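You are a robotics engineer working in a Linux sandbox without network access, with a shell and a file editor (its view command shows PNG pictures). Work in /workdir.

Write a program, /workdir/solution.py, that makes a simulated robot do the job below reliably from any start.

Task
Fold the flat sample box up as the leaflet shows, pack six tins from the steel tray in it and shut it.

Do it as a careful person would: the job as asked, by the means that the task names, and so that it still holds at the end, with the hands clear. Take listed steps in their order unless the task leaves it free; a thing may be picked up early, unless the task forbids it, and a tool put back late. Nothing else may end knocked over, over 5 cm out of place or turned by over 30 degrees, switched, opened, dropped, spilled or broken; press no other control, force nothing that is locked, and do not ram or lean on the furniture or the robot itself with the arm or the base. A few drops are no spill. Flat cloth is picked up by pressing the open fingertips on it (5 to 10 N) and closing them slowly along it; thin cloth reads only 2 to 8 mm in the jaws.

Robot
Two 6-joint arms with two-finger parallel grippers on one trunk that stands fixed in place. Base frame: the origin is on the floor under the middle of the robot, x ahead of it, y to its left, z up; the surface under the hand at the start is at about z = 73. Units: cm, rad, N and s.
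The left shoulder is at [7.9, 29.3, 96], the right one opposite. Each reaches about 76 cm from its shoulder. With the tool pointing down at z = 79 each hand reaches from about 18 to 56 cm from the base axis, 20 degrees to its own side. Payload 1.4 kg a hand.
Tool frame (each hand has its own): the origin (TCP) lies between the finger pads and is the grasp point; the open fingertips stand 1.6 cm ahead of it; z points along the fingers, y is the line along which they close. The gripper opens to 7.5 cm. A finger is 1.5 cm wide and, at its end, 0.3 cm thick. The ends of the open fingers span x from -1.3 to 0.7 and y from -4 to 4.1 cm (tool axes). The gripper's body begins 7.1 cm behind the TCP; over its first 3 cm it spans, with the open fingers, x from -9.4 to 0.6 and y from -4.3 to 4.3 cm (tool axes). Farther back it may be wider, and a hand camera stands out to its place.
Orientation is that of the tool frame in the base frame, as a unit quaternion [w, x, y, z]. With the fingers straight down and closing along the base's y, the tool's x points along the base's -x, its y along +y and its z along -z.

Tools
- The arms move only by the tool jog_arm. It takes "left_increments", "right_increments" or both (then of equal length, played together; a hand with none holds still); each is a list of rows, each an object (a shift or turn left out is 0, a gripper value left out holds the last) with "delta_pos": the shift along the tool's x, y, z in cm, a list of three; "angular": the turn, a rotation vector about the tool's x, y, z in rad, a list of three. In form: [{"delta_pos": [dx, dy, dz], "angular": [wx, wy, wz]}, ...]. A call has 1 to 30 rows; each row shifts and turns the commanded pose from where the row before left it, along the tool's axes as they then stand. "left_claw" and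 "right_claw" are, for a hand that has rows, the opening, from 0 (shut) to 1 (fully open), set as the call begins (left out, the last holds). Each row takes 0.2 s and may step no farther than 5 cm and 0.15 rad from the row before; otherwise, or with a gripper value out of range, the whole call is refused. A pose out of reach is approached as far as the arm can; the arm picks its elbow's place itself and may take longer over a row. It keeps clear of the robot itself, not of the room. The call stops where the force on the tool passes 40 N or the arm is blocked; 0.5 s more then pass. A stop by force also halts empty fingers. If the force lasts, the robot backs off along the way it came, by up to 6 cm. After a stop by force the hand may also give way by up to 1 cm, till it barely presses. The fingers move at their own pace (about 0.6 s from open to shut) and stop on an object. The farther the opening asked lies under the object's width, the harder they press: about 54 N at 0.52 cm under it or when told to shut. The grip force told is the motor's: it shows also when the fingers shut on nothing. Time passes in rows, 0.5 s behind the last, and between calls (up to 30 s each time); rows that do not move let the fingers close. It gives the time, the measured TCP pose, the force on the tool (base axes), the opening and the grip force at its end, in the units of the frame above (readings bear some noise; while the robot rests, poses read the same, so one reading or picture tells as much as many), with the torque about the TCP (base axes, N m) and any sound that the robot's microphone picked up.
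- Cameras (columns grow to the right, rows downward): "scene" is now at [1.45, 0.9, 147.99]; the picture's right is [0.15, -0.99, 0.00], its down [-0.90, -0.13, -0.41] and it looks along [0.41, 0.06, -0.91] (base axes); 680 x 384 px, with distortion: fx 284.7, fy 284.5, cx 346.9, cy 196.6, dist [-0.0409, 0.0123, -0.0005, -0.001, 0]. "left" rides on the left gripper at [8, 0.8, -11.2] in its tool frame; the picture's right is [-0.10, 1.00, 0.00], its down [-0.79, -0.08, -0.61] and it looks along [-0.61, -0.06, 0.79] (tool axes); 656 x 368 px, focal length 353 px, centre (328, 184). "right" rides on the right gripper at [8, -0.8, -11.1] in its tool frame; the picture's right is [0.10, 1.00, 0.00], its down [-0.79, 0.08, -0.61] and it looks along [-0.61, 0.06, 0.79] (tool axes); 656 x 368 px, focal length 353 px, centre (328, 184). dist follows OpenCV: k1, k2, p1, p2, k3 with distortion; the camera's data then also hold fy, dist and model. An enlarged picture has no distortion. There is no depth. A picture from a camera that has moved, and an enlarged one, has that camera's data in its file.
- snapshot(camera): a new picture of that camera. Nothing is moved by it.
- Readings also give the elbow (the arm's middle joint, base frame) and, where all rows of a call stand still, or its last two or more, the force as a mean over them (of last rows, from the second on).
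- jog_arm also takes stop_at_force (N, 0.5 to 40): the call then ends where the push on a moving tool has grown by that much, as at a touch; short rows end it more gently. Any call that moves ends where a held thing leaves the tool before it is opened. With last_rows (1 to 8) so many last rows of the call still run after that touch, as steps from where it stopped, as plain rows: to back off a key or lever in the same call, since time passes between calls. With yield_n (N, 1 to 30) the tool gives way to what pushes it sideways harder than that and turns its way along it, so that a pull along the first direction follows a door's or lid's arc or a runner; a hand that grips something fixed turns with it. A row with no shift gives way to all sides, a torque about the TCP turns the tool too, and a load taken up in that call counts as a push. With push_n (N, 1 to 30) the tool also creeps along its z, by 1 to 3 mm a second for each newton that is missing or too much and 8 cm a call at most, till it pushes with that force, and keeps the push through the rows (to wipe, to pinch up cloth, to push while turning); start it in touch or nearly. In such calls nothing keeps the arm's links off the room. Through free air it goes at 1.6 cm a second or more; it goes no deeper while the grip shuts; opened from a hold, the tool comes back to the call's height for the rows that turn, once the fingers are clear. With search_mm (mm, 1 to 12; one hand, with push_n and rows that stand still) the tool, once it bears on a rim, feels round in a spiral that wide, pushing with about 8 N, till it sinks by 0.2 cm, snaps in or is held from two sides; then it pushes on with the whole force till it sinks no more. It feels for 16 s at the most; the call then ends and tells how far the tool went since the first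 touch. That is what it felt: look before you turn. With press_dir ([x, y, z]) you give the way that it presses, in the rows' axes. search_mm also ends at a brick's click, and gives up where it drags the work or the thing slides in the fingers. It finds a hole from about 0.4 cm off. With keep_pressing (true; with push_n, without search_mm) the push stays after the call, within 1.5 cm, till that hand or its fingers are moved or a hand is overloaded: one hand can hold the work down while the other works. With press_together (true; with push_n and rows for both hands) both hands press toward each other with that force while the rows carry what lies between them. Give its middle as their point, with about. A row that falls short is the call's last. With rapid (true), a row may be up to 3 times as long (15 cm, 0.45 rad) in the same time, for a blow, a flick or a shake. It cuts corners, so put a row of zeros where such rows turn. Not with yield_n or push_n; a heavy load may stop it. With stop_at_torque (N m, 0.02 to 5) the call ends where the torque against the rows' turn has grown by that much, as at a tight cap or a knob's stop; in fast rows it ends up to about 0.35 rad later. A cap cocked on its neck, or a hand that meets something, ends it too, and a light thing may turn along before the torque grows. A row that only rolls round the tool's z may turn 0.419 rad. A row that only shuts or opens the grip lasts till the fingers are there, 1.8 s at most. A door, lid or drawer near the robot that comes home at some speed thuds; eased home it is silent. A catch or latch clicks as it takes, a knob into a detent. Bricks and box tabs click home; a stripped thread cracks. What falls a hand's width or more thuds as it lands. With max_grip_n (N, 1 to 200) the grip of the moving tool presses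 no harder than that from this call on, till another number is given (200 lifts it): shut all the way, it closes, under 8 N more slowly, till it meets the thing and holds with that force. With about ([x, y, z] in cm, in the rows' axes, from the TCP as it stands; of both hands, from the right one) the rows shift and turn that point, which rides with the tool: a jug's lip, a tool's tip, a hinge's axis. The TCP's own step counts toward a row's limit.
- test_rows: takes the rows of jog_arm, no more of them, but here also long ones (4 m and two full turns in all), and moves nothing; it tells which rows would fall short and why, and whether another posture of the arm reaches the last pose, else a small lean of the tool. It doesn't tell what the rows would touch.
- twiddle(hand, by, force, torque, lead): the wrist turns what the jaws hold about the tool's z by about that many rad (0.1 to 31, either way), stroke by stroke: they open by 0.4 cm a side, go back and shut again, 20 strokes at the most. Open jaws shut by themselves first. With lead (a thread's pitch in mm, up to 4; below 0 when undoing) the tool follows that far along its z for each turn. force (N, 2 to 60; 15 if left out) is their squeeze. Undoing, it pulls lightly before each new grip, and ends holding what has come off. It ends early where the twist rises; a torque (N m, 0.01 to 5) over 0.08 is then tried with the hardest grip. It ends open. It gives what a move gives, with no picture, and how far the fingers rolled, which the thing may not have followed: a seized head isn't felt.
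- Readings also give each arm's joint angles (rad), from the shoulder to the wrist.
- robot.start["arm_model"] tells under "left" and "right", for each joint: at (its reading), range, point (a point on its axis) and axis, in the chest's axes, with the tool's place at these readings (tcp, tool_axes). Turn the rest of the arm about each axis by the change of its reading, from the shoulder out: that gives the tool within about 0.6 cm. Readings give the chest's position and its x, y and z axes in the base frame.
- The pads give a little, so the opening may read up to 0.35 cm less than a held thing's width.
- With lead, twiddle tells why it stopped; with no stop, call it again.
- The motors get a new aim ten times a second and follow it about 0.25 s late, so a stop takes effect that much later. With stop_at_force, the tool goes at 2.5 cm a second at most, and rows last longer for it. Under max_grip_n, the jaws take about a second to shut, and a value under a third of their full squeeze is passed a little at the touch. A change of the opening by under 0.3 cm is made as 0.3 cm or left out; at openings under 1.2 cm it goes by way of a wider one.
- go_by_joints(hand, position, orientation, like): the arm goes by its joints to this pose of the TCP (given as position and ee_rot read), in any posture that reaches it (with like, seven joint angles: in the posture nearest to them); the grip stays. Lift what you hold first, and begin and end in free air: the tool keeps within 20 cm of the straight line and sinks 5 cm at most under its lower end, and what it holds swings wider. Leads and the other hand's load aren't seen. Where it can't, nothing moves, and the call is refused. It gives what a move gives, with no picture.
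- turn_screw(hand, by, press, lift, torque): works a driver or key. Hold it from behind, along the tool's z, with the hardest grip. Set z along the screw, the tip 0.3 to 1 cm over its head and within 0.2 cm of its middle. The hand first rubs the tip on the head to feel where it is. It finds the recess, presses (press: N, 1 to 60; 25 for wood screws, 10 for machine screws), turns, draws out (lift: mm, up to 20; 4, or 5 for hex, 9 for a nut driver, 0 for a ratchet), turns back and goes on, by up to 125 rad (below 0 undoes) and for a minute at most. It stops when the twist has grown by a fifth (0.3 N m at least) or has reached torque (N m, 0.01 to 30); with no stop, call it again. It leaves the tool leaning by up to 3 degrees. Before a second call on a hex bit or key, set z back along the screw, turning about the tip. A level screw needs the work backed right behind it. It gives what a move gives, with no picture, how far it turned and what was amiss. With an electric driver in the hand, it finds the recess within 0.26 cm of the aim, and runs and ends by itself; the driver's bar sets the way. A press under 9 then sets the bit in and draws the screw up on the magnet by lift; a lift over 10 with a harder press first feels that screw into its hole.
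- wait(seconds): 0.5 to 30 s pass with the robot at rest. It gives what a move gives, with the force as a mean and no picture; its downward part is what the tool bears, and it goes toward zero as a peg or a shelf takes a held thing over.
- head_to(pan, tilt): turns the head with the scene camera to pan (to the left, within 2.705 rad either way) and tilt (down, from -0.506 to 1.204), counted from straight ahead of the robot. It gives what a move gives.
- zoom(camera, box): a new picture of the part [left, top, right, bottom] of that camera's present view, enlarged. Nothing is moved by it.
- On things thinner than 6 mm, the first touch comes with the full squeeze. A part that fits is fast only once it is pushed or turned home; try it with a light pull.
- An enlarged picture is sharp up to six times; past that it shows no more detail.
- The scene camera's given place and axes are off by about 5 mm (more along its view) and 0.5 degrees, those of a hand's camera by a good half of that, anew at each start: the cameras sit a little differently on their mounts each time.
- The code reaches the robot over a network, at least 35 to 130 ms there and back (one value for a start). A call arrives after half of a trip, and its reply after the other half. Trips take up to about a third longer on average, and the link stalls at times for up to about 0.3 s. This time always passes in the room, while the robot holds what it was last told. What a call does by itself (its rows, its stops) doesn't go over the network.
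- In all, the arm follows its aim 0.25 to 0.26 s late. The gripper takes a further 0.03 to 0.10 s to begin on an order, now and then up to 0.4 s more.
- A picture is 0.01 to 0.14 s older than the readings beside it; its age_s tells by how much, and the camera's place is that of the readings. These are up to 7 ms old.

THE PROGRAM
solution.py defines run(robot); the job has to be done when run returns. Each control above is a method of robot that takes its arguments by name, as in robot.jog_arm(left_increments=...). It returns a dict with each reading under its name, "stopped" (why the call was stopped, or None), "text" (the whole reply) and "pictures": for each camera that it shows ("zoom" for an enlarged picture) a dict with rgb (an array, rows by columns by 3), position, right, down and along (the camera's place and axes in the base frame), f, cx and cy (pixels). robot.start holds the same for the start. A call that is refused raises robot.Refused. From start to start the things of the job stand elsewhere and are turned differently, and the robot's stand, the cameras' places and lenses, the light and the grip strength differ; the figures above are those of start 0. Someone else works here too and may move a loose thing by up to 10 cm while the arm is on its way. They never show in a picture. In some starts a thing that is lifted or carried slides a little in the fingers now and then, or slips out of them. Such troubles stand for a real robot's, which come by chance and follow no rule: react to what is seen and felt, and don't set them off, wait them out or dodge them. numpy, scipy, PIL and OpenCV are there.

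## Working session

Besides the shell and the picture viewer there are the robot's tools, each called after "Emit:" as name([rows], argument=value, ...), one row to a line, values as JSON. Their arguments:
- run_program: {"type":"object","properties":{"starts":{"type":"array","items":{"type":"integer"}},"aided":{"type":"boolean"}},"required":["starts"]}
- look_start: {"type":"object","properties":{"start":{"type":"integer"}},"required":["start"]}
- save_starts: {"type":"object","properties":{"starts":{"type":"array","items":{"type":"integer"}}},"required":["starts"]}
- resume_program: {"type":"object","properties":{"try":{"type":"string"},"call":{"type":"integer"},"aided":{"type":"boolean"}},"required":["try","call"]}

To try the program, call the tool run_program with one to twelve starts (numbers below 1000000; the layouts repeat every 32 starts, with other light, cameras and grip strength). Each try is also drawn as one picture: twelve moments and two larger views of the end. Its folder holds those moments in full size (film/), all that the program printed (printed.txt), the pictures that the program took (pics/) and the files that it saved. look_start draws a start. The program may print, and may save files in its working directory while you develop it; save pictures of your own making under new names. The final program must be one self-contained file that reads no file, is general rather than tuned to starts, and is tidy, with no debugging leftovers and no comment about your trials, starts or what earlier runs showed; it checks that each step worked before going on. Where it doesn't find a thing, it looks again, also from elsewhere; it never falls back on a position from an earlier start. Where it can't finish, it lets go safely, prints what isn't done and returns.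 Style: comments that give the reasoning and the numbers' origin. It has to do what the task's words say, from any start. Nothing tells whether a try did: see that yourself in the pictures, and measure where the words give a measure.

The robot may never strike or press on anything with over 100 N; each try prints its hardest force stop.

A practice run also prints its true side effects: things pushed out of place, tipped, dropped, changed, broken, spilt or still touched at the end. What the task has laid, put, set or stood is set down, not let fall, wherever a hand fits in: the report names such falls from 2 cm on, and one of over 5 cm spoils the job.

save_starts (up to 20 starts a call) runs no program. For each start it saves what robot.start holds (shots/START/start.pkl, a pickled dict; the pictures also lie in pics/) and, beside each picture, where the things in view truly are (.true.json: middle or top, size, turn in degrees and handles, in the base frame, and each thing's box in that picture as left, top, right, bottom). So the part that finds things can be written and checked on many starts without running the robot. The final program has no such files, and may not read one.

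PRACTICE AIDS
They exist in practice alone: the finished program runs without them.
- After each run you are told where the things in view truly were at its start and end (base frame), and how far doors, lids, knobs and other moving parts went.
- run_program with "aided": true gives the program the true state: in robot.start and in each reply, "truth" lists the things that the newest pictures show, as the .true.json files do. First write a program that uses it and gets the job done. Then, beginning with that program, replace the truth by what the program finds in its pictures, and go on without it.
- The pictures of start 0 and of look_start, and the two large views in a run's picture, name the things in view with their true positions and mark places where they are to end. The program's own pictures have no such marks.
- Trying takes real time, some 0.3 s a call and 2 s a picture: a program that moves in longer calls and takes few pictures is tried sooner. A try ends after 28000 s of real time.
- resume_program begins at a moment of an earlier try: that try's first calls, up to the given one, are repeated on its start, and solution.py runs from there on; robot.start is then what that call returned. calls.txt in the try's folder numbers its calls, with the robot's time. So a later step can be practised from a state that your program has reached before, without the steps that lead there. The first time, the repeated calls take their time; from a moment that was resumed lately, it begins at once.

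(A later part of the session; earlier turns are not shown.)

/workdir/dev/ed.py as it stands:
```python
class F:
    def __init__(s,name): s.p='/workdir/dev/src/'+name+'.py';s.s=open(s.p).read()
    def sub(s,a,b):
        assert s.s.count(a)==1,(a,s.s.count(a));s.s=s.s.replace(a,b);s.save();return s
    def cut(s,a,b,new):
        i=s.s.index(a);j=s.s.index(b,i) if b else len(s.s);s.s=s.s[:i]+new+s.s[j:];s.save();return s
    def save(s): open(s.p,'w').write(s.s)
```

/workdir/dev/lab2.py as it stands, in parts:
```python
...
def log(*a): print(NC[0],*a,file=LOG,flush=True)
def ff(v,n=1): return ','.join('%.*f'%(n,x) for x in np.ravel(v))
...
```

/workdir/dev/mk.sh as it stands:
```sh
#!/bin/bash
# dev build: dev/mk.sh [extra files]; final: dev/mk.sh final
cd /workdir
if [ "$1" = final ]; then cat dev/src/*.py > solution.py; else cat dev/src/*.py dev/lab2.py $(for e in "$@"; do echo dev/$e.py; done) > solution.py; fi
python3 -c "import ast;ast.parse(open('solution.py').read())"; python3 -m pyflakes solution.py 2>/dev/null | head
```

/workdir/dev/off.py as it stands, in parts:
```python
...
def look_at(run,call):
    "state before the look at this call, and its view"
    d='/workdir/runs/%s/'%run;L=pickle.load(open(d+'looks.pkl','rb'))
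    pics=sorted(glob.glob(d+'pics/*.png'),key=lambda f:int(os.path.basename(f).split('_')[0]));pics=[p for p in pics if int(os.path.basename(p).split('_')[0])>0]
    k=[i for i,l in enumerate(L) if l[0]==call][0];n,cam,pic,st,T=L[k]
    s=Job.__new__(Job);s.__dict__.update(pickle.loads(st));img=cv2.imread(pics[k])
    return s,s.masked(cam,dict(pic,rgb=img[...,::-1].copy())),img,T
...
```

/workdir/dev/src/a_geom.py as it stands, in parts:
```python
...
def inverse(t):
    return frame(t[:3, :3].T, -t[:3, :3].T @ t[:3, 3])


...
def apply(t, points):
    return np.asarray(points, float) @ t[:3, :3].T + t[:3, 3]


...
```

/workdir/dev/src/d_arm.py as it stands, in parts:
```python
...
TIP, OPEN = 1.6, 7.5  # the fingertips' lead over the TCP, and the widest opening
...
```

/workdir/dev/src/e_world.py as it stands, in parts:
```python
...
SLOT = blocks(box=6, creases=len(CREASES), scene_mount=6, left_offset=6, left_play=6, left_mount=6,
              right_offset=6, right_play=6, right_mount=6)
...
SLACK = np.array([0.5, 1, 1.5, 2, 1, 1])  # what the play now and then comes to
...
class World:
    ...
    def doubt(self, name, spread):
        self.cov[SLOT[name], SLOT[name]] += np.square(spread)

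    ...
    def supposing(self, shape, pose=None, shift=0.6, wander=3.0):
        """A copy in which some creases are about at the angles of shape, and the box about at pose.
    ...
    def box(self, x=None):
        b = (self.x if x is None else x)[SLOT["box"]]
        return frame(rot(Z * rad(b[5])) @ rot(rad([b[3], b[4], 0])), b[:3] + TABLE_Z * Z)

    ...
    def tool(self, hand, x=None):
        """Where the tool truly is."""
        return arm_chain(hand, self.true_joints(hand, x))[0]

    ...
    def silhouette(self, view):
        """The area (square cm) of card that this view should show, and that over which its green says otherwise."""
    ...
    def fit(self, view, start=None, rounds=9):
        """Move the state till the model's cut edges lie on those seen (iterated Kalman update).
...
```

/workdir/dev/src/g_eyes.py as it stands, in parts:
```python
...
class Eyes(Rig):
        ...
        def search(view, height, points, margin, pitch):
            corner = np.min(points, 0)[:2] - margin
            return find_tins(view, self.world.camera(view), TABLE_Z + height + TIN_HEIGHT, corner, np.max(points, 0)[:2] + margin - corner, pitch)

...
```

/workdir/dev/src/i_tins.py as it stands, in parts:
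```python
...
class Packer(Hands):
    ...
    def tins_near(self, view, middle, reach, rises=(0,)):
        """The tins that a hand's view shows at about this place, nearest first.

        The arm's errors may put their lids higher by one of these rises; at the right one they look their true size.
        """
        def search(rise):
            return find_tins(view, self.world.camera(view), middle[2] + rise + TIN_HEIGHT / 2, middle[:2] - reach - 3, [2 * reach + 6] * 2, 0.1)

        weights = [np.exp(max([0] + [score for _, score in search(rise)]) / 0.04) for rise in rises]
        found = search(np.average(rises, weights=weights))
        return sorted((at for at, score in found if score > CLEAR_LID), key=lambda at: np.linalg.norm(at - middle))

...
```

```bash
cd /workdir; cat > dev/t.py <<'EOF'
exec(open('/workdir/dev/ed.py').read())
t=F('i_tins')
t.sub('weights = [np.exp(max([0] + [score for _, score in search(rise)]) / 0.04) for rise in rises]','weights = [np.exp(max([0] + [score for _, score in search(rise)]) / 0.04 - (rise / 0.4) ** 2 / 2) for rise in rises]')
t.sub("may put their lids higher by one of these rises; at the right one they look their true size.","may put their lids higher by these rises (mostly under 0.4 cm); at the right one they look their true size.")
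EOF
python3 dev/t.py; cat > dev/t.py <<'EOF'
exec(open('/workdir/dev/off.py').read())
for run in sys.argv[1:]:
    lines=open('/workdir/runs/%s/log.txt'%run).read().split('\n');n=0
    for l in lines:
        if ' check ' in l:
            c=int(l.split()[0]);n+=1
            a,b=map(int,[w for w in l.split() if '/' in w][0].split('/'))
            if a>=0.8*b and 'BAD' not in l: continue
            s,v,img,T=look_at(run,c);box=s.world.box();h=v.camera
            ws=[s.world.supposing({},box,k,wander=1.5) for k in (0.6,0.3,2.0)];ws[1].doubt(h+'_play',SLACK)
            f=[w.fit(v) for w in ws];cand=[0,1] if s.held else [0,1,2]
            k=0 if f[0].sure else max(cand,key=lambda i:(f[i].good,f[i].score))
            rel=[apply(inverse(g.world.box())@g.world.tool(h),TIP*Z) for g in f]
            print(run[9:],c,h[0],'H' if s.held else 'T' if s.carrying else '-',' | '.join('%s%d/%d s%d'%('' if g.good else '!',len(g.found),len(g.expected),g.score) for g in f),'->',k,'dtip',ff(rel[k]-rel[0]),'play',ff(f[k].world.x[SLOT[h+'_play']]) if k==1 else '', '' if f[k].good else 'sil %d/%d'%s.world.silhouette(v)[::-1],flush=True)
    print(run,n)
EOF
(OMP_NUM_THREADS=1 python3 dev/t.py 066_start1 066_start27 > /tmp/a.txt & OMP_NUM_THREADS=1 python3 dev/t.py 066_start3 066_start7 > /tmp/b.txt; wait); cat /tmp/a.txt /tmp/b.txt | cut -c1-130
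```

```text
1 277 r H 43/54 s34 | 43/54 s34 | 43/54 s34 -> 0 dtip 0.0,0.0,0.0 play  
1 728 r - !7/12 s0 | !7/11 s0 | !8/12 s1 -> 2 dtip -0.0,-0.1,0.0 play  sil 2/202
1 785 r T 26/35 s17 | 31/34 s26 | 26/35 s17 -> 1 dtip 0.3,0.5,-0.5 play -0.1,0.3,0.6,-2.1,0.6,0.1 
1 837 r T !12/32 s-9 | !16/31 s1 | !14/34 s-10 -> 1 dtip 1.3,-1.1,-1.0 play -0.0,1.8,-0.1,-3.6,-0.1,-0.0 sil 5/116
1 863 r T !17/39 s-7 | !18/38 s-1 | !17/39 s-7 -> 1 dtip 0.5,-0.5,-0.5 play 0.1,1.0,-0.4,-1.3,-1.0,0.0 sil 1/214
1 889 r T 55/71 s40 | 56/71 s43 | 53/71 s37 -> 1 dtip 0.1,0.0,-0.2 play 0.2,0.3,0.3,-0.6,0.4,0.0 
1 907 r H 38/48 s30 | 42/48 s37 | 38/48 s30 -> 1 dtip -0.3,-0.1,0.1 play -0.1,-0.1,-0.2,-0.2,-0.4,0.1 
1 928 r H !17/32 s3 | 20/33 s7 | !18/33 s4 -> 1 dtip 0.1,0.0,0.0 play 0.5,-0.1,0.2,-0.4,-0.5,0.0 
066_start1 59
27 13 r - 66/104 s33 | 94/103 s85 | !61/104 s26 -> 1 dtip -0.3,-0.1,-0.2 play 0.1,-0.5,-0.3,-1.9,0.2,0.2 
27 115 r - 57/73 s44 | 55/73 s41 | 53/72 s37 -> 0 dtip 0.0,0.0,0.0 play  
27 126 r - 20/27 s13 | 20/25 s15 | 20/26 s15 -> 1 dtip 0.2,0.2,-0.6 play -0.1,0.4,0.9,0.3,0.1,0.0 
27 140 r - !10/22 s0 | !11/17 s6 | !10/20 s2 -> 1 dtip 0.2,0.1,-0.5 play -0.1,0.4,0.8,0.4,0.3,-0.1 sil 7/242
27 188 r - 32/41 s24 | 34/39 s29 | 33/41 s26 -> 1 dtip 0.1,0.2,-0.3 play 0.1,0.1,0.8,-0.6,-0.2,0.3 
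27 245 r H !18/54 s-15 | 68/80 s57 | 20/33 s3 -> 1 dtip -0.4,-2.0,1.8 play -0.1,-1.3,-2.0,-2.4,-0.8,-0.5 
27 262 r H !23/53 s0 | 46/59 s36 | 33/52 s16 -> 1 dtip -0.3,-0.5,0.6 play -0.2,-0.4,-0.7,-1.3,-0.5,-0.5 
066_start27 19
3 679 r - 17/23 s8 | 18/21 s12 | 14/19 s6 -> 1 dtip 0.3,-0.3,0.5 play -0.5,-0.2,-0.4,0.6,1.2,-0.5 
3 711 r T 29/39 s19 | 33/38 s27 | 28/39 s17 -> 1 dtip 0.2,0.3,-0.3 play -0.1,0.8,-0.4,-0.6,0.2,0.1 
3 739 r T 23/35 s12 | 30/34 s24 | 23/35 s12 -> 1 dtip 0.4,0.4,-0.5 play 0.2,0.3,0.7,-1.9,-0.0,0.3 
3 791 r T 48/62 s37 | 54/62 s45 | 47/62 s35 -> 1 dtip 0.1,-0.1,-0.6 play -0.1,0.5,0.6,-2.3,0.5,0.1 
3 894 l - 17/24 s5 | 18/25 s4 | !16/22 s2 -> 0 dtip 0.0,0.0,0.0 play  
066_start3 60
7 120 r - 59/76 s46 | 60/76 s47 | 59/75 s46 -> 1 dtip -0.0,-0.0,0.1 play 0.2,-0.3,0.2,0.1,0.2,-0.1 
7 659 r - 17/23 s10 | 18/24 s10 | 17/23 s10 -> 1 dtip 0.2,-0.1,0.2 play -0.4,-0.1,-0.2,0.4,0.9,-0.4 
7 670 r - 12/16 s5 | !11/15 s5 | 13/16 s7 -> 2 dtip -0.1,-0.1,0.0 play  
7 701 r T !18/43 s-7 | 27/41 s7 | 28/40 s10 -> 2 dtip 1.4,0.8,-0.0 play  
7 727 r T 53/80 s25 | 61/78 s42 | 53/81 s30 -> 1 dtip 0.1,0.8,-0.3 play -0.2,-0.5,2.3,-0.6,2.4,-1.2 
7 753 r T 23/38 s7 | !21/38 s5 | 23/38 s8 -> 2 dtip 0.0,0.1,0.0 play  
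7 767 r T !25/47 s4 | !25/42 s8 | !24/42 s7 -> 1 dtip 0.4,0.4,-0.0 play -0.1,-0.2,0.0,0.1,0.6,-0.2 sil 15/178
7 815 r T 37/53 s24 | 45/54 s37 | 34/51 s21 -> 1 dtip 0.1,0.3,-0.4 play -0.1,0.0,1.4,-2.8,0.2,-0.2 
7 861 l - 59/81 s43 | 61/82 s45 | 59/81 s43 -> 1 dtip -0.2,0.1,0.3 play -0.1,-0.5,0.0,1.3,0.1,-0.2 
7 867 r H 26/29 s21 | 28/29 s24 | 27/30 s22 -> 0 dtip 0.0,0.0,0.0 play  
066_start7 60
```

```bash
cd /workdir; dev/mk.sh; (python3 dev/fake.py a 27 11 20 16 > /tmp/a.txt 2>&1 & python3 dev/fake.py b 3 5 12 21 > /tmp/b.txt 2>&1; wait); cat /tmp/a.txt /tmp/b.txt | cut -c1-300
```

```text
27 e 35 51,-24,-28 OK 497 calls 18s ['dr42.5,-21.0,-28.0', 'sr42.5,-21.0,6.0'] []
11 e 20 33,-8,13 OK 510 calls 27s ['dr39.5,-21.0,13.0', 'sr39.5,-21.0,6.0', 'sr39.5,-21.0,-1.0', 'sr39.5,-21.0,6.0'] []
20 e 35 54,-14,-29 OK 515 calls 18s ['dr42.5,-21.0,-29.0', 'sr42.5,-21.0,6.0'] []
16 e 20 37,-9,-8 OK 523 calls 25s ['dr41.0,-21.0,-8.0', 'sr41.0,-21.0,6.0', 'sr41.0,-21.0,-1.0', 'sr41.0,-21.0,6.0'] []
3 e 35 49,-10,2 OK 499 calls 18s ['dr44.0,-21.0,2.0', 'sr42.5,-21.0,6.0'] []
5 e 25 41,-16,-7 OK 485 calls 22s ['dr41.0,-21.0,-7.0', 'sr41.0,-21.0,6.0'] []
12 e 30 48,-20,2 OK 491 calls 20s ['dr41.0,-21.0,2.0'] []
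21 e 20 35,-17,-22 OK 448 calls 32s ['dr38.0,-21.0,-22.0', 'sr39.5,-21.0,6.0', 'sr38.0,-21.0,-1.0', 'sr39.5,-21.0,6.0'] []
```

```bash
cd /workdir; (python3 dev/fake.py a 17 18 22 24 > /tmp/a.txt 2>&1 & python3 dev/fake.py b 25 26 29 31 > /tmp/b.txt 2>&1; wait); cat /tmp/a.txt /tmp/b.txt | cut -c1-300; grep -B2 -A1 "PLAN slide" /tmp/fka/log16.txt | grep -E "STEP|PLAN" | cut -c1-120; cp -r dev/src dev/src_bak_068; dev/mk.sh
```

```text
17 e 25 44,-16,14 OK 486 calls 21s ['dr41.0,-21.0,14.0', 'sr41.0,-21.0,6.0'] []
18 e 30 42,-26,-4 OK 486 calls 20s ['dr41.0,-21.0,-4.0', 'sr41.0,-21.0,6.0'] []
22 e 25 42,-8,-4 OK 512 calls 21s ['dr41.0,-21.0,-4.0', 'sr41.0,-21.0,6.0'] []
24 e 20 40,-14,13 OK 472 calls 20s ['dr41.0,-21.0,13.0', 'sr41.0,-21.0,6.0'] []
25 e 30 44,-6,-27 OK 498 calls 21s ['dr41.0,-21.0,-27.0', 'sr41.0,-21.0,6.0'] []
26 e 30 49,-25,-4 OK 485 calls 20s ['dr41.0,-24.0,-4.0', 'sr39.5,-21.0,6.0'] []
29 e 35 52,-13,-3 OK 496 calls 18s ['dr44.0,-21.0,-3.0', 'sr42.5,-21.0,6.0'] []
31 e 35 49,-10,-27 OK 500 calls 17s ['dr42.5,-21.0,-27.0', 'sr42.5,-21.0,6.0'] []
49 STEP raising the far side t=43 real=65
49 PLAN slide right at -10,0,4 z 0.1,0.0,-1.0 | at -11,0,8 z 0.1,0.0,-1.0 to 41.0,-21.0,6.0
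95 STEP folding the far back ear in t=84 real=66
95 PLAN slide right at -10,0,4 z 0.1,0.0,-1.0 | at -11,0,8 z 0.1,0.0,-1.0 to 41.0,-21.0,-1.0
126 STEP folding the far front ear in t=129 real=68
126 PLAN slide right at -10,0,4 z 0.1,0.0,-1.0 | at -10,0,8 z 0.1,0.0,-1.0 to 41.0,-21.0,6.0
```

Emit:
run_program(starts=[17,18,22,24,25,26,29,31,27,11,21,16], aided=true)

```text
start 17: the program ran to its end; ended at 1371 s after 845 calls; force stops 3, the hardest at 40 N; side effects: none; picture: runs/068_start17/film.png
truly, at the start (base frame, cm): flat sample box middle [44.1, -15.6, 73.1], turned -166.0 degrees; tin middle [39.4, 15.9, 74.5], turned -115.0 degrees; flat sample box inside top [44.1, -15.7, 73.3], turned -166.0 degrees; tin middle [39.1, 23.5, 74.5], turned -138.0 degrees; tin middle [54.6, 16.4, 74.5], turned -23.0 degrees; tin middle [46.7, 23.7, 74.5], turned -92.0 degrees; tin middle [54.3, 24.0, 74.5], turned -46.0 degrees; tin middle [47.0, 16.1, 74.5], turned -69.0 degrees; steel tray middle [46.9, 19.9, 73.6], turned -88.0 degrees; flat sample box right front ear middle [29.9, -8.5, 73.1], turned to -0.0 degrees (shut 90.0, open 0.0); flat sample box right side middle [32.3, -18.5, 73.1], turned to 0.0 degrees (shut 90.0, open 0.0); flat sample box wall top middle [41.0, -3.0, 73.1], turned to -0.0 degrees (shut 90.0, open 0.0); flat sample box front wall middle [41.7, -5.7, 73.1], turned to -0.0 degrees (shut 90.0, open 0.0); flat sample box inner wall middle [40.3, -0.4, 73.1], turned to -0.0 degrees (shut 90.0, open 0.0); flat sample box right back ear middle [34.8, -28.3, 73.1], turned to 0.0 degrees (shut 90.0, open 0.0); flat sample box left front ear middle [53.4, -2.7, 73.1], turned to -0.0 degrees (shut 90.0, open 0.0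)
truly, at the end (base frame, cm): flat sample box middle [41.8, -21.4, 73.1], turned -179.0 degrees; tin middle [36.2, -25.3, 74.4], turned 116.0 degrees; flat sample box inside top [41.8, -21.6, 73.3], turned -179.0 degrees; tin middle [41.4, -24.7, 74.4], turned 12.0 degrees; tin middle [46.7, -24.4, 74.4], turned -166.0 degrees; tin middle [46.2, -18.6, 74.4], turned -116.0 degrees; tin middle [41.5, -19.2, 74.4], turned 151.0 degrees; tin middle [36.4, -19.2, 74.4], turned -63.0 degrees; flat sample box right back ear middle [35.0, -28.9, 75.6], turned to 89.4 degrees (shut 90.0, open 0.0); flat sample box back wall middle [42.0, -29.2, 75.6], turned to 87.8 degrees (shut 90.0, open 0.0); flat sample box lid middle [41.8, -22.1, 77.9], turned to 93.3 degrees (shut 90.0, open 0.0); flat sample box right lid wing middle [32.8, -22.0, 76.1], turned to 96.3 degrees (shut 90.0, open 0.0); flat sample box right side middle [32.1, -21.6, 75.6], turned to 89.4 degrees (shut 90.0, open 0.0); steel tray middle [46.9, 19.9, 73.6], turned -88.0 degrees; flat sample box left lid wing middle [50.9, -21.6, 76.0], turned to 92.9 degrees (shut 90.0, open 0.0); flat sample box left side middle [51.5, -21.2, 75.6], turned to 89.4 degrees (shut 90.0, open 0.0)
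truly, parts that move: flat sample box right front ear turns from 90 (shut) to 0 (open) degrees: -0 at the start, -23.7 to 158.1 on the way, 89.6 at the end; flat sample box right side turns from 90 (shut) to 0 (open) degrees: 0 at the start, 0 to 147.6 on the way, 89.4 at the end; flat sample box wall top turns from 90 (shut) to 0 (open) degrees: -0 at the start, -0.4 to 97.4 on the way, 90.1 at the end; flat sample box front wall turns from 90 (shut) to 0 (open) degrees: -0 at the start, -2.8 to 91.4 on the way, 89.4 at the end; flat sample box inner wall turns from 90 (shut) to 0 (open) degrees: -0 at the start, -0.1 to 124 on the way, 89.1 at the end; flat sample box right back ear turns from 90 (shut) to 0 (open) degrees: 0 at the start, -23.9 to 171.8 on the way, 89.4 at the end; flat sample box left front ear turns from 90 (shut) to 0 (open) degrees: -0 at the start, -17.6 to 152.8 on the way, 89.6 at the end; flat sample box right lid wing turns from 90 (shut) to 0 (open) degrees: 0 at the start, 0 to 172 on the way, 96.3 at the end
While raising the near side: stopped in row 2 (right hand): the force on the tool passed its limit at 40 N (the readings are from after the stop); the commanded pose is now the measured one.
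While raising the near side: stopped in row 1 (right hand): the force on the tool passed its limit at 40 N (the readings are from after the stop); the commanded pose is now the measured one.
While raising the far side: stopped in row 8 (right hand): the force on the tool passed its limit at 40 N (the readings are from after the stop); the commanded pose is now the measured one.
The box is folded, holds six tins and is shut.

start 18: the program ran to its end; ended at 1330 s after 862 calls; force stops 1, the hardest at 40 N; side effects: none; picture: runs/068_start18/film.png
truly, at the start (base frame, cm): flat sample box middle [42.4, -25.9, 73.1], turned 176.0 degrees; tin middle [54.7, 19.0, 74.5], turned 86.0 degrees; flat sample box inside top [42.4, -26.0, 73.3], turned 176.0 degrees; tin middle [44.0, 18.7, 74.5], turned 155.0 degrees; tin middle [38.8, 13.2, 74.5], turned -159.0 degrees; tin middle [44.3, 8.0, 74.5], turned 178.0 degrees; tin middle [49.2, 24.2, 74.5], turned 109.0 degrees; tin middle [49.5, 13.5, 74.5], turned 132.0 degrees; flat sample box right front ear middle [31.1, -14.7, 73.1], turned to -0.0 degrees (shut 90.0, open 0.0); flat sample box inner wall middle [43.6, -10.2, 73.1], turned to -0.0 degrees (shut 90.0, open 0.0); flat sample box wall top middle [43.4, -13.0, 73.1], turned to -0.0 degrees (shut 90.0, open 0.0); flat sample box front wall middle [43.2, -15.8, 73.1], turned to -0.0 degrees (shut 90.0, open 0.0); steel tray middle [46.7, 16.1, 73.6], turned 136.0 degrees; flat sample box right side middle [30.3, -25.0, 73.1], turned to -0.0 degrees (shut 90.0, open 0.0); flat sample box left front ear middle [55.2, -16.5, 73.1], turned to -0.0 degrees (shut 90.0, open 0.0); flat sample box right back ear middle [29.6, -35.0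, 73.1], turned to 0.0 degrees (shut 90.0, open 0.0)
truly, at the end (base frame, cm): flat sample box middle [42.0, -22.8, 73.1], turned -174.0 degrees; tin middle [42.4, -26.2, 74.4], turned 126.0 degrees; flat sample box inside top [42.0, -23.0, 73.3], turned -174.0 degrees; tin middle [47.5, -25.6, 74.4], turned 106.0 degrees; tin middle [36.2, -20.7, 74.4], turned 29.0 degrees; tin middle [37.1, -26.8, 74.4], turned 26.0 degrees; tin middle [47.3, -19.6, 74.4], turned -54.0 degrees; tin middle [41.6, -20.4, 74.4], turned 110.0 degrees; flat sample box right back ear middle [35.9, -30.8, 75.6], turned to 89.4 degrees (shut 90.0, open 0.0); flat sample box back wall middle [42.8, -30.5, 75.6], turned to 87.4 degrees (shut 90.0, open 0.0); flat sample box right lid wing middle [32.9, -24.2, 76.2], turned to 92.0 degrees (shut 90.0, open 0.0); flat sample box lid middle [42.1, -23.5, 78.1], turned to 92.5 degrees (shut 90.0, open 0.0); flat sample box right side middle [32.4, -23.8, 75.6], turned to 89.5 degrees (shut 90.0, open 0.0); steel tray middle [46.7, 16.1, 73.6], turned 136.0 degrees; flat sample box left lid wing middle [51.0, -22.3, 76.2], turned to 94.1 degrees (shut 90.0, open 0.0); flat sample box right front ear middle [34.5, -16.2, 75.6], turned to 89.6 degrees (shut 90.0, open 0.0)
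truly, parts that move: flat sample box right front ear turns from 90 (shut) to 0 (open) degrees: -0 at the start, -8.1 to 160.2 on the way, 89.6 at the end; flat sample box inner wall turns from 90 (shut) to 0 (open) degrees: -0 at the start, -0 to 110.9 on the way, 86.4 at the end; flat sample box wall top turns from 90 (shut) to 0 (open) degrees: -0 at the start, -0.5 to 97.2 on the way, 92.7 at the end; flat sample box front wall turns from 90 (shut) to 0 (open) degrees: -0 at the start, -0.7 to 91.6 on the way, 89.4 at the end; flat sample box right side turns from 90 (shut) to 0 (open) degrees: -0 at the start, -0 to 140.2 on the way, 89.5 at the end; flat sample box left front ear turns from 90 (shut) to 0 (open) degrees: -0 at the start, -17.4 to 159.6 on the way, 89.6 at the end; flat sample box right back ear turns from 90 (shut) to 0 (open) degrees: 0 at the start, -8.3 to 172 on the way, 89.4 at the end; flat sample box right lid wing turns from 90 (shut) to 0 (open) degrees: 0 at the start, 0 to 171.5 on the way, 92 at the end
While raising the near side: stopped in row 2 (right hand): the force on the tool passed its limit at 40 N (the readings are from after the stop); the commanded pose is now the measured one.
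While packing the tins: a tin is not where it was.
The box is folded, holds six tins and is shut.

start 22: the program ran to its end; ended at 1545 s after 1020 calls; force stops 4, the hardest at 40 N; side effects: none; picture: runs/068_start22/film.png
truly, at the start (base frame, cm): flat sample box middle [42.2, -7.5, 73.1], turned 176.0 degrees; tin middle [56.8, 19.1, 74.5], turned -36.0 degrees; flat sample box inside top [42.2, -7.7, 73.3], turned 176.0 degrees; tin middle [50.8, 28.0, 74.5], turned -105.0 degrees; tin middle [49.4, 20.6, 74.5], turned -82.0 degrees; tin middle [43.4, 29.5, 74.5], turned -151.0 degrees; tin middle [41.9, 22.1, 74.5], turned -128.0 degrees; tin middle [58.3, 26.6, 74.5], turned -59.0 degrees; flat sample box right side middle [30.1, -6.7, 73.1], turned to 0.0 degrees (shut 90.0, open 0.0); flat sample box right front ear middle [30.8, 3.5, 73.1], turned to -0.0 degrees (shut 90.0, open 0.0); flat sample box right back ear middle [29.5, -16.8, 73.1], turned to 0.0 degrees (shut 90.0, open 0.0); flat sample box front wall middle [42.9, 2.6, 73.1], turned to -0.0 degrees (shut 90.0, open 0.0); flat sample box wall top middle [43.1, 5.3, 73.1], turned to -0.0 degrees (shut 90.0, open 0.0); flat sample box back wall middle [41.5, -17.6, 73.1], turned to -0.0 degrees (shut 90.0, open 0.0); flat sample box inner wall middle [43.3, 8.1, 73.1], turned to -0.0 degrees (shut 90.0, open 0.0); flat sample box right lid wing middle [29.8, -26.8, 73.1], turned to 0.0 degrees (shut 90.0, open 0.0)
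truly, at the end (base frame, cm): flat sample box middle [42.4, -20.5, 73.1], turned -179.0 degrees; tin middle [37.0, -24.3, 74.4], turned -145.0 degrees; tin middle [47.6, -17.2, 74.4], turned 177.0 degrees; tin middle [42.7, -18.6, 74.4], turned -133.0 degrees; tin middle [36.8, -18.1, 74.4], turned -161.0 degrees; flat sample box right back ear middle [35.6, -27.9, 75.6], turned to 89.4 degrees (shut 90.0, open 0.0); flat sample box back wall middle [42.5, -28.3, 75.6], turned to 87.4 degrees (shut 90.0, open 0.0); flat sample box right lid wing middle [33.4, -21.0, 76.3], turned to 95.5 degrees (shut 90.0, open 0.0); steel tray middle [50.1, 24.3, 73.6], turned -101.0 degrees; flat sample box lid middle [42.4, -21.2, 78.1], turned to 92.0 degrees (shut 90.0, open 0.0); flat sample box right side middle [32.7, -20.6, 75.6], turned to 89.3 degrees (shut 90.0, open 0.0); flat sample box left lid wing middle [51.5, -20.7, 76.3], turned to 93.8 degrees (shut 90.0, open 0.0); flat sample box right front ear middle [35.5, -13.2, 75.6], turned to 89.6 degrees (shut 90.0, open 0.0); flat sample box wall top middle [42.3, -13.1, 78.0], turned to 91.4 degrees (shut 90.0, open 0.0); flat sample box left side middle [52.1, -20.3, 75.6], turned to 89.3 degrees (shut 90.0, open 0.0); flat sample box lid flap middle [42.3, -14.0, 76.2], turned to 87.6 degrees (shut 90.0, open 0.0)
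truly, parts that move: flat sample box right side turns from 90 (shut) to 0 (open) degrees: 0 at the start, 0 to 144.2 on the way, 89.3 at the end; flat sample box right front ear turns from 90 (shut) to 0 (open) degrees: -0 at the start, -15.7 to 158.7 on the way, 89.6 at the end; flat sample box right back ear turns from 90 (shut) to 0 (open) degrees: 0 at the start, -15.9 to 172 on the way, 89.4 at the end; flat sample box front wall turns from 90 (shut) to 0 (open) degrees: -0 at the start, -3.4 to 91.9 on the way, 89.4 at the end; flat sample box wall top turns from 90 (shut) to 0 (open) degrees: -0 at the start, -0.4 to 96.9 on the way, 91.4 at the end; flat sample box back wall turns from 90 (shut) to 0 (open) degrees: -0 at the start, -1.8 to 90.6 on the way, 87.4 at the end; flat sample box inner wall turns from 90 (shut) to 0 (open) degrees: -0 at the start, -0.1 to 114.7 on the way, 87.8 at the end; flat sample box right lid wing turns from 90 (shut) to 0 (open) degrees: 0 at the start, 0 to 172 on the way, 95.5 at the end
While raising the near side: stopped in row 1 (right hand): the force on the tool passed its limit at 40 N (the readings are from after the stop); the commanded pose is now the measured one.
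While raising the near side: stopped in row 8 (right hand): the force on the tool passed its limit at 40 N (the readings are from after the stop); the commanded pose is now the measured one.
While raising the near side: stopped in row 1 (right hand): the force on the tool passed its limit at 40 N (the readings are from after the stop); the commanded pose is now the measured one.
While raising the far side: stopped in row 4 (right hand): the force on the tool passed its limit at 40 N (the readings are from after the stop); the commanded pose is now the measured one.
While shutting the lid: the card has jammed.
The box is folded, holds six tins and is shut.

start 24: the program ran to its end; ended at 1468 s after 928 calls; force stops 1, the hardest at 40 N; side effects: none; picture: runs/068_start24/film.png
truly, at the start (base frame, cm): flat sample box middle [39.5, -13.9, 73.1], turned -167.0 degrees; tin middle [38.2, 15.8, 74.5], turned 91.0 degrees; flat sample box inside top [39.5, -14.0, 73.3], turned -167.0 degrees; tin middle [45.8, 16.5, 74.5], turned 45.0 degrees; tin middle [30.0, 22.7, 74.5], turned 160.0 degrees; tin middle [45.1, 24.0, 74.5], turned 68.0 degrees; tin middle [30.7, 15.1, 74.5], turned 137.0 degrees; tin middle [37.6, 23.4, 74.5], turned 114.0 degrees; flat sample box right front ear middle [25.4, -6.7, 73.1], turned to -0.0 degrees (shut 90.0, open 0.0); steel tray middle [37.9, 19.6, 73.6], turned 95.0 degrees; flat sample box wall top middle [36.5, -1.3, 73.1], turned to -0.0 degrees (shut 90.0, open 0.0); flat sample box inner wall middle [35.9, 1.4, 73.1], turned to -0.0 degrees (shut 90.0, open 0.0); flat sample box front wall middle [37.2, -4.0, 73.1], turned to -0.0 degrees (shut 90.0, open 0.0); flat sample box right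 side middle [27.7, -16.6, 73.1], turned to 0.0 degrees (shut 90.0, open 0.0); flat sample box left front ear middle [48.9, -1.1, 73.1], turned to -0.0 degrees (shut 90.0, open 0.0); flat sample box right back ear middle [30.0, -26.4, 73.1], turned to 0.0 degrees (shut 90.0, open 0.0)
truly, at the end (base frame, cm): flat sample box middle [39.9, -21.0, 73.1], turned 180.0 degrees; tin middle [39.8, -24.2, 74.4], turned 179.0 degrees; flat sample box inside top [39.9, -21.1, 73.3], turned 180.0 degrees; tin middle [34.5, -24.2, 74.4], turned -158.0 degrees; tin middle [45.4, -18.4, 74.4], turned 135.0 degrees; tin middle [40.2, -19.0, 74.4], turned -31.0 degrees; tin middle [44.9, -23.9, 74.4], turned 26.0 degrees; tin middle [34.8, -18.5, 74.4], turned 110.0 degrees; flat sample box lid flap middle [39.9, -44.9, 85.9], turned to 45.9 degrees (shut 90.0, open 0.0); flat sample box right lid wing middle [30.8, -37.8, 81.6], turned to 94.1 degrees (shut 90.0, open 0.0); flat sample box lid middle [39.9, -38.6, 79.9], turned to -0.6 degrees (shut 90.0, open 0.0); flat sample box left lid wing middle [48.9, -37.8, 81.6], turned to 97.2 degrees (shut 90.0, open 0.0); flat sample box right back ear middle [33.0, -28.1, 75.6], turned to 92.8 degrees (shut 90.0, open 0.0); flat sample box back wall middle [39.9, -30.7, 74.5], turned to 34.5 degrees (shut 90.0, open 0.0); steel tray middle [37.9, 19.6, 73.6], turned 95.0 degrees; flat sample box left back ear middle [46.8, -28.2, 75.6], turned to 92.3 degrees (shut 90.0, open 0.0)
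truly, parts that move: flat sample box right front ear turns from 90 (shut) to 0 (open) degrees: -0 at the start, -16.7 to 157.7 on the way, 89.6 at the end; flat sample box wall top turns from 90 (shut) to 0 (open) degrees: -0 at the start, -0.5 to 106.8 on the way, 92.5 at the end; flat sample box inner wall turns from 90 (shut) to 0 (open) degrees: -0 at the start, -0 to 109.9 on the way, 86.7 at the end; flat sample box front wall turns from 90 (shut) to 0 (open) degrees: -0 at the start, -5.9 to 91.6 on the way, 89.4 at the end; flat sample box right side turns from 90 (shut) to 0 (open) degrees: 0 at the start, 0 to 143.8 on the way, 89.6 at the end; flat sample box left front ear turns from 90 (shut) to 0 (open) degrees: -0 at the start, -16.4 to 156.7 on the way, 89.6 at the end; flat sample box right back ear turns from 90 (shut) to 0 (open) degrees: 0 at the start, -17 to 172 on the way, 92.8 at the end; flat sample box right lid wing turns from 90 (shut) to 0 (open) degrees: 0 at the start, 0 to 171.6 on the way, 94.1 at the end
While folding the near wing in: stopped in row 2 (right hand): the force on the tool passed its limit at 40 N (the readings are from after the stop); the commanded pose is now the measured one.
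While packing the tins: a tin is not where it was.
While shutting the lid: no clear way for the right hand.
While shutting the lid: no clear way for the right hand.
While shutting the lid: no clear way for the right hand.
While shutting the lid: no clear way for the right hand.
While shutting the lid: no clear way for the right hand.
While shutting the lid: no clear way for the right hand.
While shutting the lid: no clear way for the right hand.
While shutting the lid: no clear way for the right hand.
Failed at shutting the lid. Not done: shutting the lid.

start 25: the program ran to its end; ended at 1315 s after 854 calls; force stops 1, the hardest at 40 N; side effects: none; picture: runs/068_start25/film.png
truly, at the start (base frame, cm): flat sample box middle [44.3, -6.1, 73.1], turned 153.0 degrees; tin middle [52.2, 24.8, 74.5], turned -160.0 degrees; flat sample box inside top [44.2, -6.3, 73.3], turned 153.0 degrees; tin middle [59.8, 24.9, 74.5], turned 177.0 degrees; tin middle [52.3, 17.2, 74.5], turned -114.0 degrees; tin middle [59.9, 17.3, 74.5], turned -137.0 degrees; tin middle [52.1, 32.4, 74.5], turned 154.0 degrees; tin middle [59.7, 32.5, 74.5], turned 131.0 degrees; flat sample box right side middle [33.5, -0.5, 73.1], turned to 0.0 degrees (shut 90.0, open 0.0); flat sample box right back ear middle [28.9, -9.5, 73.1], turned to 0.0 degrees (shut 90.0, open 0.0); flat sample box right front ear middle [38.3, 8.6, 73.1], turned to -0.0 degrees (shut 90.0, open 0.0); flat sample box right lid wing middle [25.2, -18.8, 73.1], turned to 0.0 degrees (shut 90.0, open 0.0); flat sample box back wall middle [39.6, -15.1, 73.1], turned to -0.0 degrees (shut 90.0, open 0.0); flat sample box lid middle [35.2, -23.6, 73.1], turned to -0.0 degrees (shut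 90.0, open 0.0); flat sample box front wall middle [49.0, 2.9, 73.1], turned to -0.0 degrees (shut 90.0, open 0.0); flat sample box wall top middle [50.3, 5.3, 73.1], turned to -0.0 degrees (shut 90.0, open 0.0)
truly, at the end (base frame, cm): flat sample box middle [40.6, -21.0, 73.1], turned -175.0 degrees; tin middle [46.3, -23.3, 74.4], turned 122.0 degrees; flat sample box inside top [40.6, -21.2, 73.3], turned -175.0 degrees; tin middle [40.7, -24.5, 74.4], turned -71.0 degrees; tin middle [35.7, -24.7, 74.4], turned -158.0 degrees; tin middle [45.0, -17.5, 74.4], turned 107.0 degrees; tin middle [40.4, -18.5, 74.4], turned 0.0 degrees; tin middle [35.2, -18.9, 74.4], turned 32.0 degrees; flat sample box right back ear middle [34.4, -28.9, 75.6], turned to 90.3 degrees (shut 90.0, open 0.0); flat sample box back wall middle [41.3, -28.8, 75.6], turned to 87.4 degrees (shut 90.0, open 0.0); flat sample box right lid wing middle [31.6, -22.2, 76.3], turned to 92.0 degrees (shut 90.0, open 0.0); flat sample box lid middle [40.7, -21.8, 78.2], turned to 91.6 degrees (shut 90.0, open 0.0); flat sample box right side middle [31.0, -21.9, 75.6], turned to 89.3 degrees (shut 90.0, open 0.0); steel tray middle [56.0, 24.8, 73.6], turned -179.0 degrees; flat sample box left lid wing middle [49.6, -20.6, 76.3], turned to 95.2 degrees (shut 90.0, open 0.0); flat sample box wall top middle [40.0, -13.7, 78.0], turned to 91.0 degrees (shut 90.0, open 0.0)
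truly, parts that move: flat sample box right side turns from 90 (shut) to 0 (open) degrees: 0 at the start, 0 to 141.9 on the way, 89.3 at the end; flat sample box right back ear turns from 90 (shut) to 0 (open) degrees: 0 at the start, -11.2 to 171.9 on the way, 90.3 at the end; flat sample box right front ear turns from 90 (shut) to 0 (open) degrees: -0 at the start, -11 to 157.4 on the way, 89.6 at the end; flat sample box right lid wing turns from 90 (shut) to 0 (open) degrees: 0 at the start, 0 to 170.8 on the way, 92 at the end; flat sample box back wall turns from 90 (shut) to 0 (open) degrees: -0 at the start, -1.5 to 90.7 on the way, 87.4 at the end; flat sample box lid turns from 90 (shut) to 0 (open) degrees: -0 at the start, -0.2 to 91.6 on the way, 91.6 at the end; flat sample box front wall turns from 90 (shut) to 0 (open) degrees: -0 at the start, -7.1 to 91.9 on the way, 89.4 at the end; flat sample box wall top turns from 90 (shut) to 0 (open) degrees: -0 at the start, -0.4 to 105.1 on the way, 91 at the end
While raising the near side: stopped in row 1 (right hand): the force on the tool passed its limit at 40 N (the readings are from after the stop); the commanded pose is now the measured one.
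The box is folded, holds six tins and is shut.

start 26: the program ran to its end; ended at 1490 s after 1048 calls; force stops 2, the hardest at 40 N; side effects: none; picture: runs/068_start26/film.png
truly, at the start (base frame, cm): flat sample box middle [49.3, -24.7, 73.1], turned 176.0 degrees; tin middle [54.6, 11.7, 74.5], turned -65.0 degrees; flat sample box inside top [49.3, -24.9, 73.3], turned 176.0 degrees; tin middle [64.9, 8.6, 74.5], turned 4.0 degrees; tin middle [61.2, 15.3, 74.5], turned -19.0 degrees; tin middle [51.5, 1.4, 74.5], turned -88.0 degrees; tin middle [58.2, 5.0, 74.5], turned -42.0 degrees; tin middle [47.9, 8.0, 74.5], turned -111.0 degrees; flat sample box right front ear middle [37.9, -13.7, 73.1], turned to -0.0 degrees (shut 90.0, open 0.0); steel tray middle [56.4, 8.3, 73.6], turned -61.0 degrees; flat sample box right side middle [37.2, -23.9, 73.1], turned to 0.0 degrees (shut 90.0, open 0.0); flat sample box inner wall middle [50.3, -9.1, 73.1], turned to -0.0 degrees (shut 90.0, open 0.0); flat sample box front wall middle [50.0, -14.6, 73.1], turned to -0.0 degrees (shut 90.0, open 0.0); flat sample box wall top middle [50.1, -11.9, 73.1], turned to -0.0 degrees (shut 90.0, open 0.0); flat sample box right back ear middle [36.5, -34.0, 73.1], turned to 0.0 degrees (shut 90.0, open 0.0); flat sample box back wall middle [48.6, -34.8, 73.1], turned to -0.0 degrees (shut 90.0, open 0.0)
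truly, at the end (base frame, cm): flat sample box middle [40.3, -22.2, 73.1], turned -175.0 degrees; tin middle [54.6, 11.7, 74.5], turned -65.0 degrees; flat sample box inside top [40.3, -22.3, 73.3], turned -175.0 degrees; tin middle [64.9, 8.6, 74.5], turned 4.0 degrees; tin middle [61.2, 15.3, 74.5], turned -19.0 degrees; tin middle [51.5, 1.4, 74.5], turned -88.0 degrees; tin middle [58.2, 5.0, 74.5], turned -42.0 degrees; tin middle [47.9, 8.0, 74.5], turned -111.0 degrees; flat sample box right lid wing middle [31.1, -43.1, 73.2], turned to 0.1 degrees (shut 90.0, open 0.0); flat sample box right back ear middle [33.6, -30.6, 76.1], turned to 80.4 degrees (shut 90.0, open 0.0); flat sample box lid middle [42.1, -41.8, 73.2], turned to -0.2 degrees (shut 90.0, open 0.0); flat sample box lid flap middle [43.0, -50.9, 73.2], turned to 0.0 degrees (shut 90.0, open 0.0); flat sample box back wall middle [41.2, -32.2, 73.2], turned to 0.1 degrees (shut 90.0, open 0.0); flat sample box left back ear middle [48.5, -29.1, 76.1], turned to 81.9 degrees (shut 90.0, open 0.0); flat sample box right side middle [30.2, -23.1, 75.6], turned to 78.9 degrees (shut 90.0, open 0.0); flat sample box left lid wing middle [53.2, -41.1, 73.2], turned to 0.0 degrees (shut 90.0, open 0.0)
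truly, parts that move: flat sample box right front ear turns from 90 (shut) to 0 (open) degrees: -0 at the start, -6 to 159 on the way, 85.7 at the end; flat sample box right side turns from 90 (shut) to 0 (open) degrees: 0 at the start, 0 to 137 on the way, 78.9 at the end; flat sample box inner wall turns from 90 (shut) to 0 (open) degrees: -0 at the start, -0 to 38.6 on the way, 18.6 at the end; flat sample box front wall turns from 90 (shut) to 0 (open) degrees: -0 at the start, -3.6 to 92.7 on the way, 53.3 at the end; flat sample box wall top turns from 90 (shut) to 0 (open) degrees: -0 at the start, -0.5 to 93 on the way, 48.5 at the end; flat sample box right back ear turns from 90 (shut) to 0 (open) degrees: 0 at the start, -6 to 157.3 on the way, 80.4 at the end; flat sample box back wall turns from 90 (shut) to 0 (open) degrees: -0 at the start, -0.4 to 0.9 on the way, 0.1 at the end; flat sample box right lid wing turns from 90 (shut) to 0 (open) degrees: 0 at the start, 0 to 0.1 on the way, 0.1 at the end
While raising the near side: stopped in row 2 (right hand): the force on the tool passed its limit at 40 N (the readings are from after the stop); the commanded pose is now the measured one.
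While raising the far side: stopped in row 3 (right hand): the force on the tool passed its limit at 40 N (the readings are from after the stop); the commanded pose is now the measured one.
While doubling the front wall: the ears block the inner wall.
While doubling the front wall: the ears block the inner wall.
While doubling the front wall: the ears block the inner wall.
While doubling the front wall: the ears block the inner wall.
While doubling the front wall: the ears block the inner wall.
While doubling the front wall: the ears block the inner wall.
While doubling the front wall: the ears block the inner wall.
While doubling the front wall: the ears block the inner wall.
While doubling the front wall: the ears block the inner wall.
While doubling the front wall: the ears block the inner wall.
While doubling the front wall: the ears block the inner wall.
While doubling the front wall: the ears block the inner wall.
While doubling the front wall: the ears block the inner wall.
While doubling the front wall: the ears block the inner wall.
While doubling the front wall: the ears block the inner wall.
While doubling the front wall: the ears block the inner wall.
While doubling the front wall: the ears block the inner wall.
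While doubling the front wall: the ears block the inner wall.
Failed at doubling the front wall. Not done: doubling the front wall; folding the far wing in; folding the near wing in; folding the flap in; pressing the far back ear home; pressing the near back ear home; packing the tins; shutting the lid.

start 29: the program ran to its end; ended at 448 s after 238 calls; force stops 0; side effects: none; picture: runs/068_start29/film.png
truly, at the start (base frame, cm): flat sample box middle [51.6, -12.6, 73.1], turned 177.0 degrees; tin middle [62.4, 15.1, 74.5], turned -23.0 degrees; flat sample box inside top [51.6, -12.8, 73.3], turned 177.0 degrees; tin middle [62.1, 22.7, 74.5], turned -46.0 degrees; tin middle [47.2, 14.5, 74.5], turned -115.0 degrees; tin middle [54.8, 14.8, 74.5], turned -69.0 degrees; tin middle [54.5, 22.4, 74.5], turned -92.0 degrees; tin middle [46.9, 22.1, 74.5], turned -138.0 degrees; flat sample box right front ear middle [39.9, -1.9, 73.1], turned to -0.0 degrees (shut 90.0, open 0.0); flat sample box right side middle [39.5, -12.1, 73.1], turned to 0.0 degrees (shut 90.0, open 0.0); steel tray middle [54.7, 18.6, 73.6], turned -88.0 degrees; flat sample box right back ear middle [39.0, -22.2, 73.1], turned to 0.0 degrees (shut 90.0, open 0.0); flat sample box front wall middle [52.0, -2.5, 73.1], turned to -0.0 degrees (shut 90.0, open 0.0); flat sample box wall top middle [52.2, 0.3, 73.1], turned to -0.0 degrees (shut 90.0, open 0.0); flat sample box inner wall middle [52.3, 3.0, 73.1], turned to -0.0 degrees (shut 90.0, open 0.0); flat sample box right lid wing middle [39.6, -32.2, 73.1], turned to 0.0 degrees (shut 90.0, open 0.0)
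truly, at the end (base frame, cm): flat sample box middle [42.2, -20.8, 73.2], turned -172.0 degrees; tin middle [62.4, 15.1, 74.5], turned -23.0 degrees; flat sample box inside top [42.2, -21.0, 73.3], turned -172.0 degrees; tin middle [62.1, 22.7, 74.5], turned -46.0 degrees; tin middle [47.2, 14.5, 74.5], turned -115.0 degrees; tin middle [54.8, 14.8, 74.5], turned -69.0 degrees; tin middle [54.5, 22.4, 74.5], turned -92.0 degrees; tin middle [46.9, 22.1, 74.5], turned -138.0 degrees; flat sample box right lid wing middle [34.2, -42.3, 73.2], turned to 0.1 degrees (shut 90.0, open 0.0); flat sample box right back ear middle [36.0, -29.6, 76.0], turned to 79.5 degrees (shut 90.0, open 0.0); flat sample box lid middle [45.1, -40.3, 73.1], turned to -0.0 degrees (shut 90.0, open 0.0); flat sample box lid flap middle [46.4, -49.4, 73.2], turned to 0.0 degrees (shut 90.0, open 0.0); flat sample box back wall middle [43.7, -30.8, 73.1], turned to 0.0 degrees (shut 90.0, open 0.0); flat sample box right side middle [32.3, -22.3, 75.6], turned to 80.8 degrees (shut 90.0, open 0.0); flat sample box left back ear middle [50.7, -27.6, 76.1], turned to 77.6 degrees (shut 90.0, open 0.0); flat sample box left lid wing middle [56.1, -39.0, 73.2], turned to 0.2 degrees (shut 90.0, open 0.0)
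truly, parts that move: flat sample box right front ear turns from 90 (shut) to 0 (open) degrees: -0 at the start, -12.6 to -0 on the way, -0.8 at the end; flat sample box right side turns from 90 (shut) to 0 (open) degrees: 0 at the start, 0 to 140.7 on the way, 80.8 at the end; flat sample box right back ear turns from 90 (shut) to 0 (open) degrees: 0 at the start, -12.6 to 153.6 on the way, 79.5 at the end; flat sample box front wall turns from 90 (shut) to 0 (open) degrees: -0 at the start, -0.5 to 1.4 on the way, -0 at the end; flat sample box wall top turns from 90 (shut) to 0 (open) degrees: -0 at the start, -0.4 to -0 on the way, -0.4 at the end; flat sample box inner wall turns from 90 (shut) to 0 (open) degrees: -0 at the start, -0 to 0.6 on the way, 0.4 at the end; flat sample box right lid wing turns from 90 (shut) to 0 (open) degrees: 0 at the start, 0 to 0.1 on the way, 0.1 at the end; flat sample box lid flap turns from 90 (shut) to 0 (open) degrees: 0 at the start, 0 to 0 on the way, 0 at the end
While folding the far front ear in: the hands can't reach the box for this.
While folding the far front ear in: the hands can't reach the box for this.
While folding the far front ear in: the hands can't reach the box for this.
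While folding the far front ear in: the hands can't reach the box for this.
While folding the far front ear in: the hands can't reach the box for this.
Failed at folding the far front ear in. Not done: folding the far front ear in; folding the near front ear in; doubling the front wall; folding the far wing in; folding the near wing in; folding the flap in; pressing the far back ear home; pressing the near back ear home; packing the tins; shutting the lid.

start 31: the program ran to its end; ended at 1323 s after 850 calls; force stops 0; side effects: none; picture: runs/068_start31/film.png
truly, at the start (base frame, cm): flat sample box middle [48.8, -10.2, 73.1], turned 153.0 degrees; tin middle [49.2, 23.0, 74.5], turned -159.0 degrees; flat sample box inside top [48.7, -10.4, 73.3], turned 153.0 degrees; tin middle [59.9, 23.7, 74.5], turned -136.0 degrees; tin middle [54.2, 28.7, 74.5], turned 178.0 degrees; tin middle [60.5, 12.9, 74.5], turned -67.0 degrees; tin middle [54.9, 18.0, 74.5], turned -113.0 degrees; tin middle [65.6, 18.6, 74.5], turned -90.0 degrees; flat sample box right back ear middle [33.4, -13.6, 73.1], turned to 0.0 degrees (shut 90.0, open 0.0); flat sample box right side middle [38.0, -4.6, 73.1], turned to 0.0 degrees (shut 90.0, open 0.0); flat sample box right lid wing middle [29.7, -22.9, 73.1], turned to 0.0 degrees (shut 90.0, open 0.0); flat sample box right front ear middle [42.8, 4.5, 73.1], turned to -0.0 degrees (shut 90.0, open 0.0); flat sample box back wall middle [44.1, -19.2, 73.1], turned to -0.0 degrees (shut 90.0, open 0.0); flat sample box lid middle [39.7, -27.7, 73.1], turned to -0.0 degrees (shut 90.0, open 0.0); flat sample box front wall middle [53.4, -1.2, 73.1], turned to -0.0 degrees (shut 90.0, open 0.0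); flat sample box wall top middle [54.7, 1.3, 73.1], turned to -0.0 degrees (shut 90.0, open 0.0)
truly, at the end (base frame, cm): flat sample box middle [43.8, -21.1, 73.1], turned -176.0 degrees; tin middle [49.1, -23.8, 74.4], turned 164.0 degrees; flat sample box inside top [43.8, -21.2, 73.3], turned -176.0 degrees; tin middle [43.7, -24.4, 74.4], turned 44.0 degrees; tin middle [38.6, -25.0, 74.4], turned 79.0 degrees; tin middle [48.9, -17.5, 74.4], turned -50.0 degrees; tin middle [44.0, -18.6, 74.4], turned -92.0 degrees; tin middle [37.9, -18.9, 74.4], turned -73.0 degrees; flat sample box right back ear middle [37.4, -28.9, 75.6], turned to 89.4 degrees (shut 90.0, open 0.0); flat sample box back wall middle [44.4, -28.8, 75.6], turned to 87.4 degrees (shut 90.0, open 0.0); flat sample box right lid wing middle [34.7, -22.1, 76.1], turned to 91.9 degrees (shut 90.0, open 0.0); flat sample box right side middle [34.2, -21.7, 75.6], turned to 89.4 degrees (shut 90.0, open 0.0); flat sample box lid middle [43.9, -21.8, 78.0], turned to 92.8 degrees (shut 90.0, open 0.0); flat sample box left lid wing middle [52.8, -20.9, 76.2], turned to 96.3 degrees (shut 90.0, open 0.0); flat sample box right front ear middle [36.6, -14.2, 75.6], turned to 89.6 degrees (shut 90.0, open 0.0); flat sample box wall top middle [43.3, -13.7, 78.0], turned to 91.9 degrees (shut 90.0, open 0.0)
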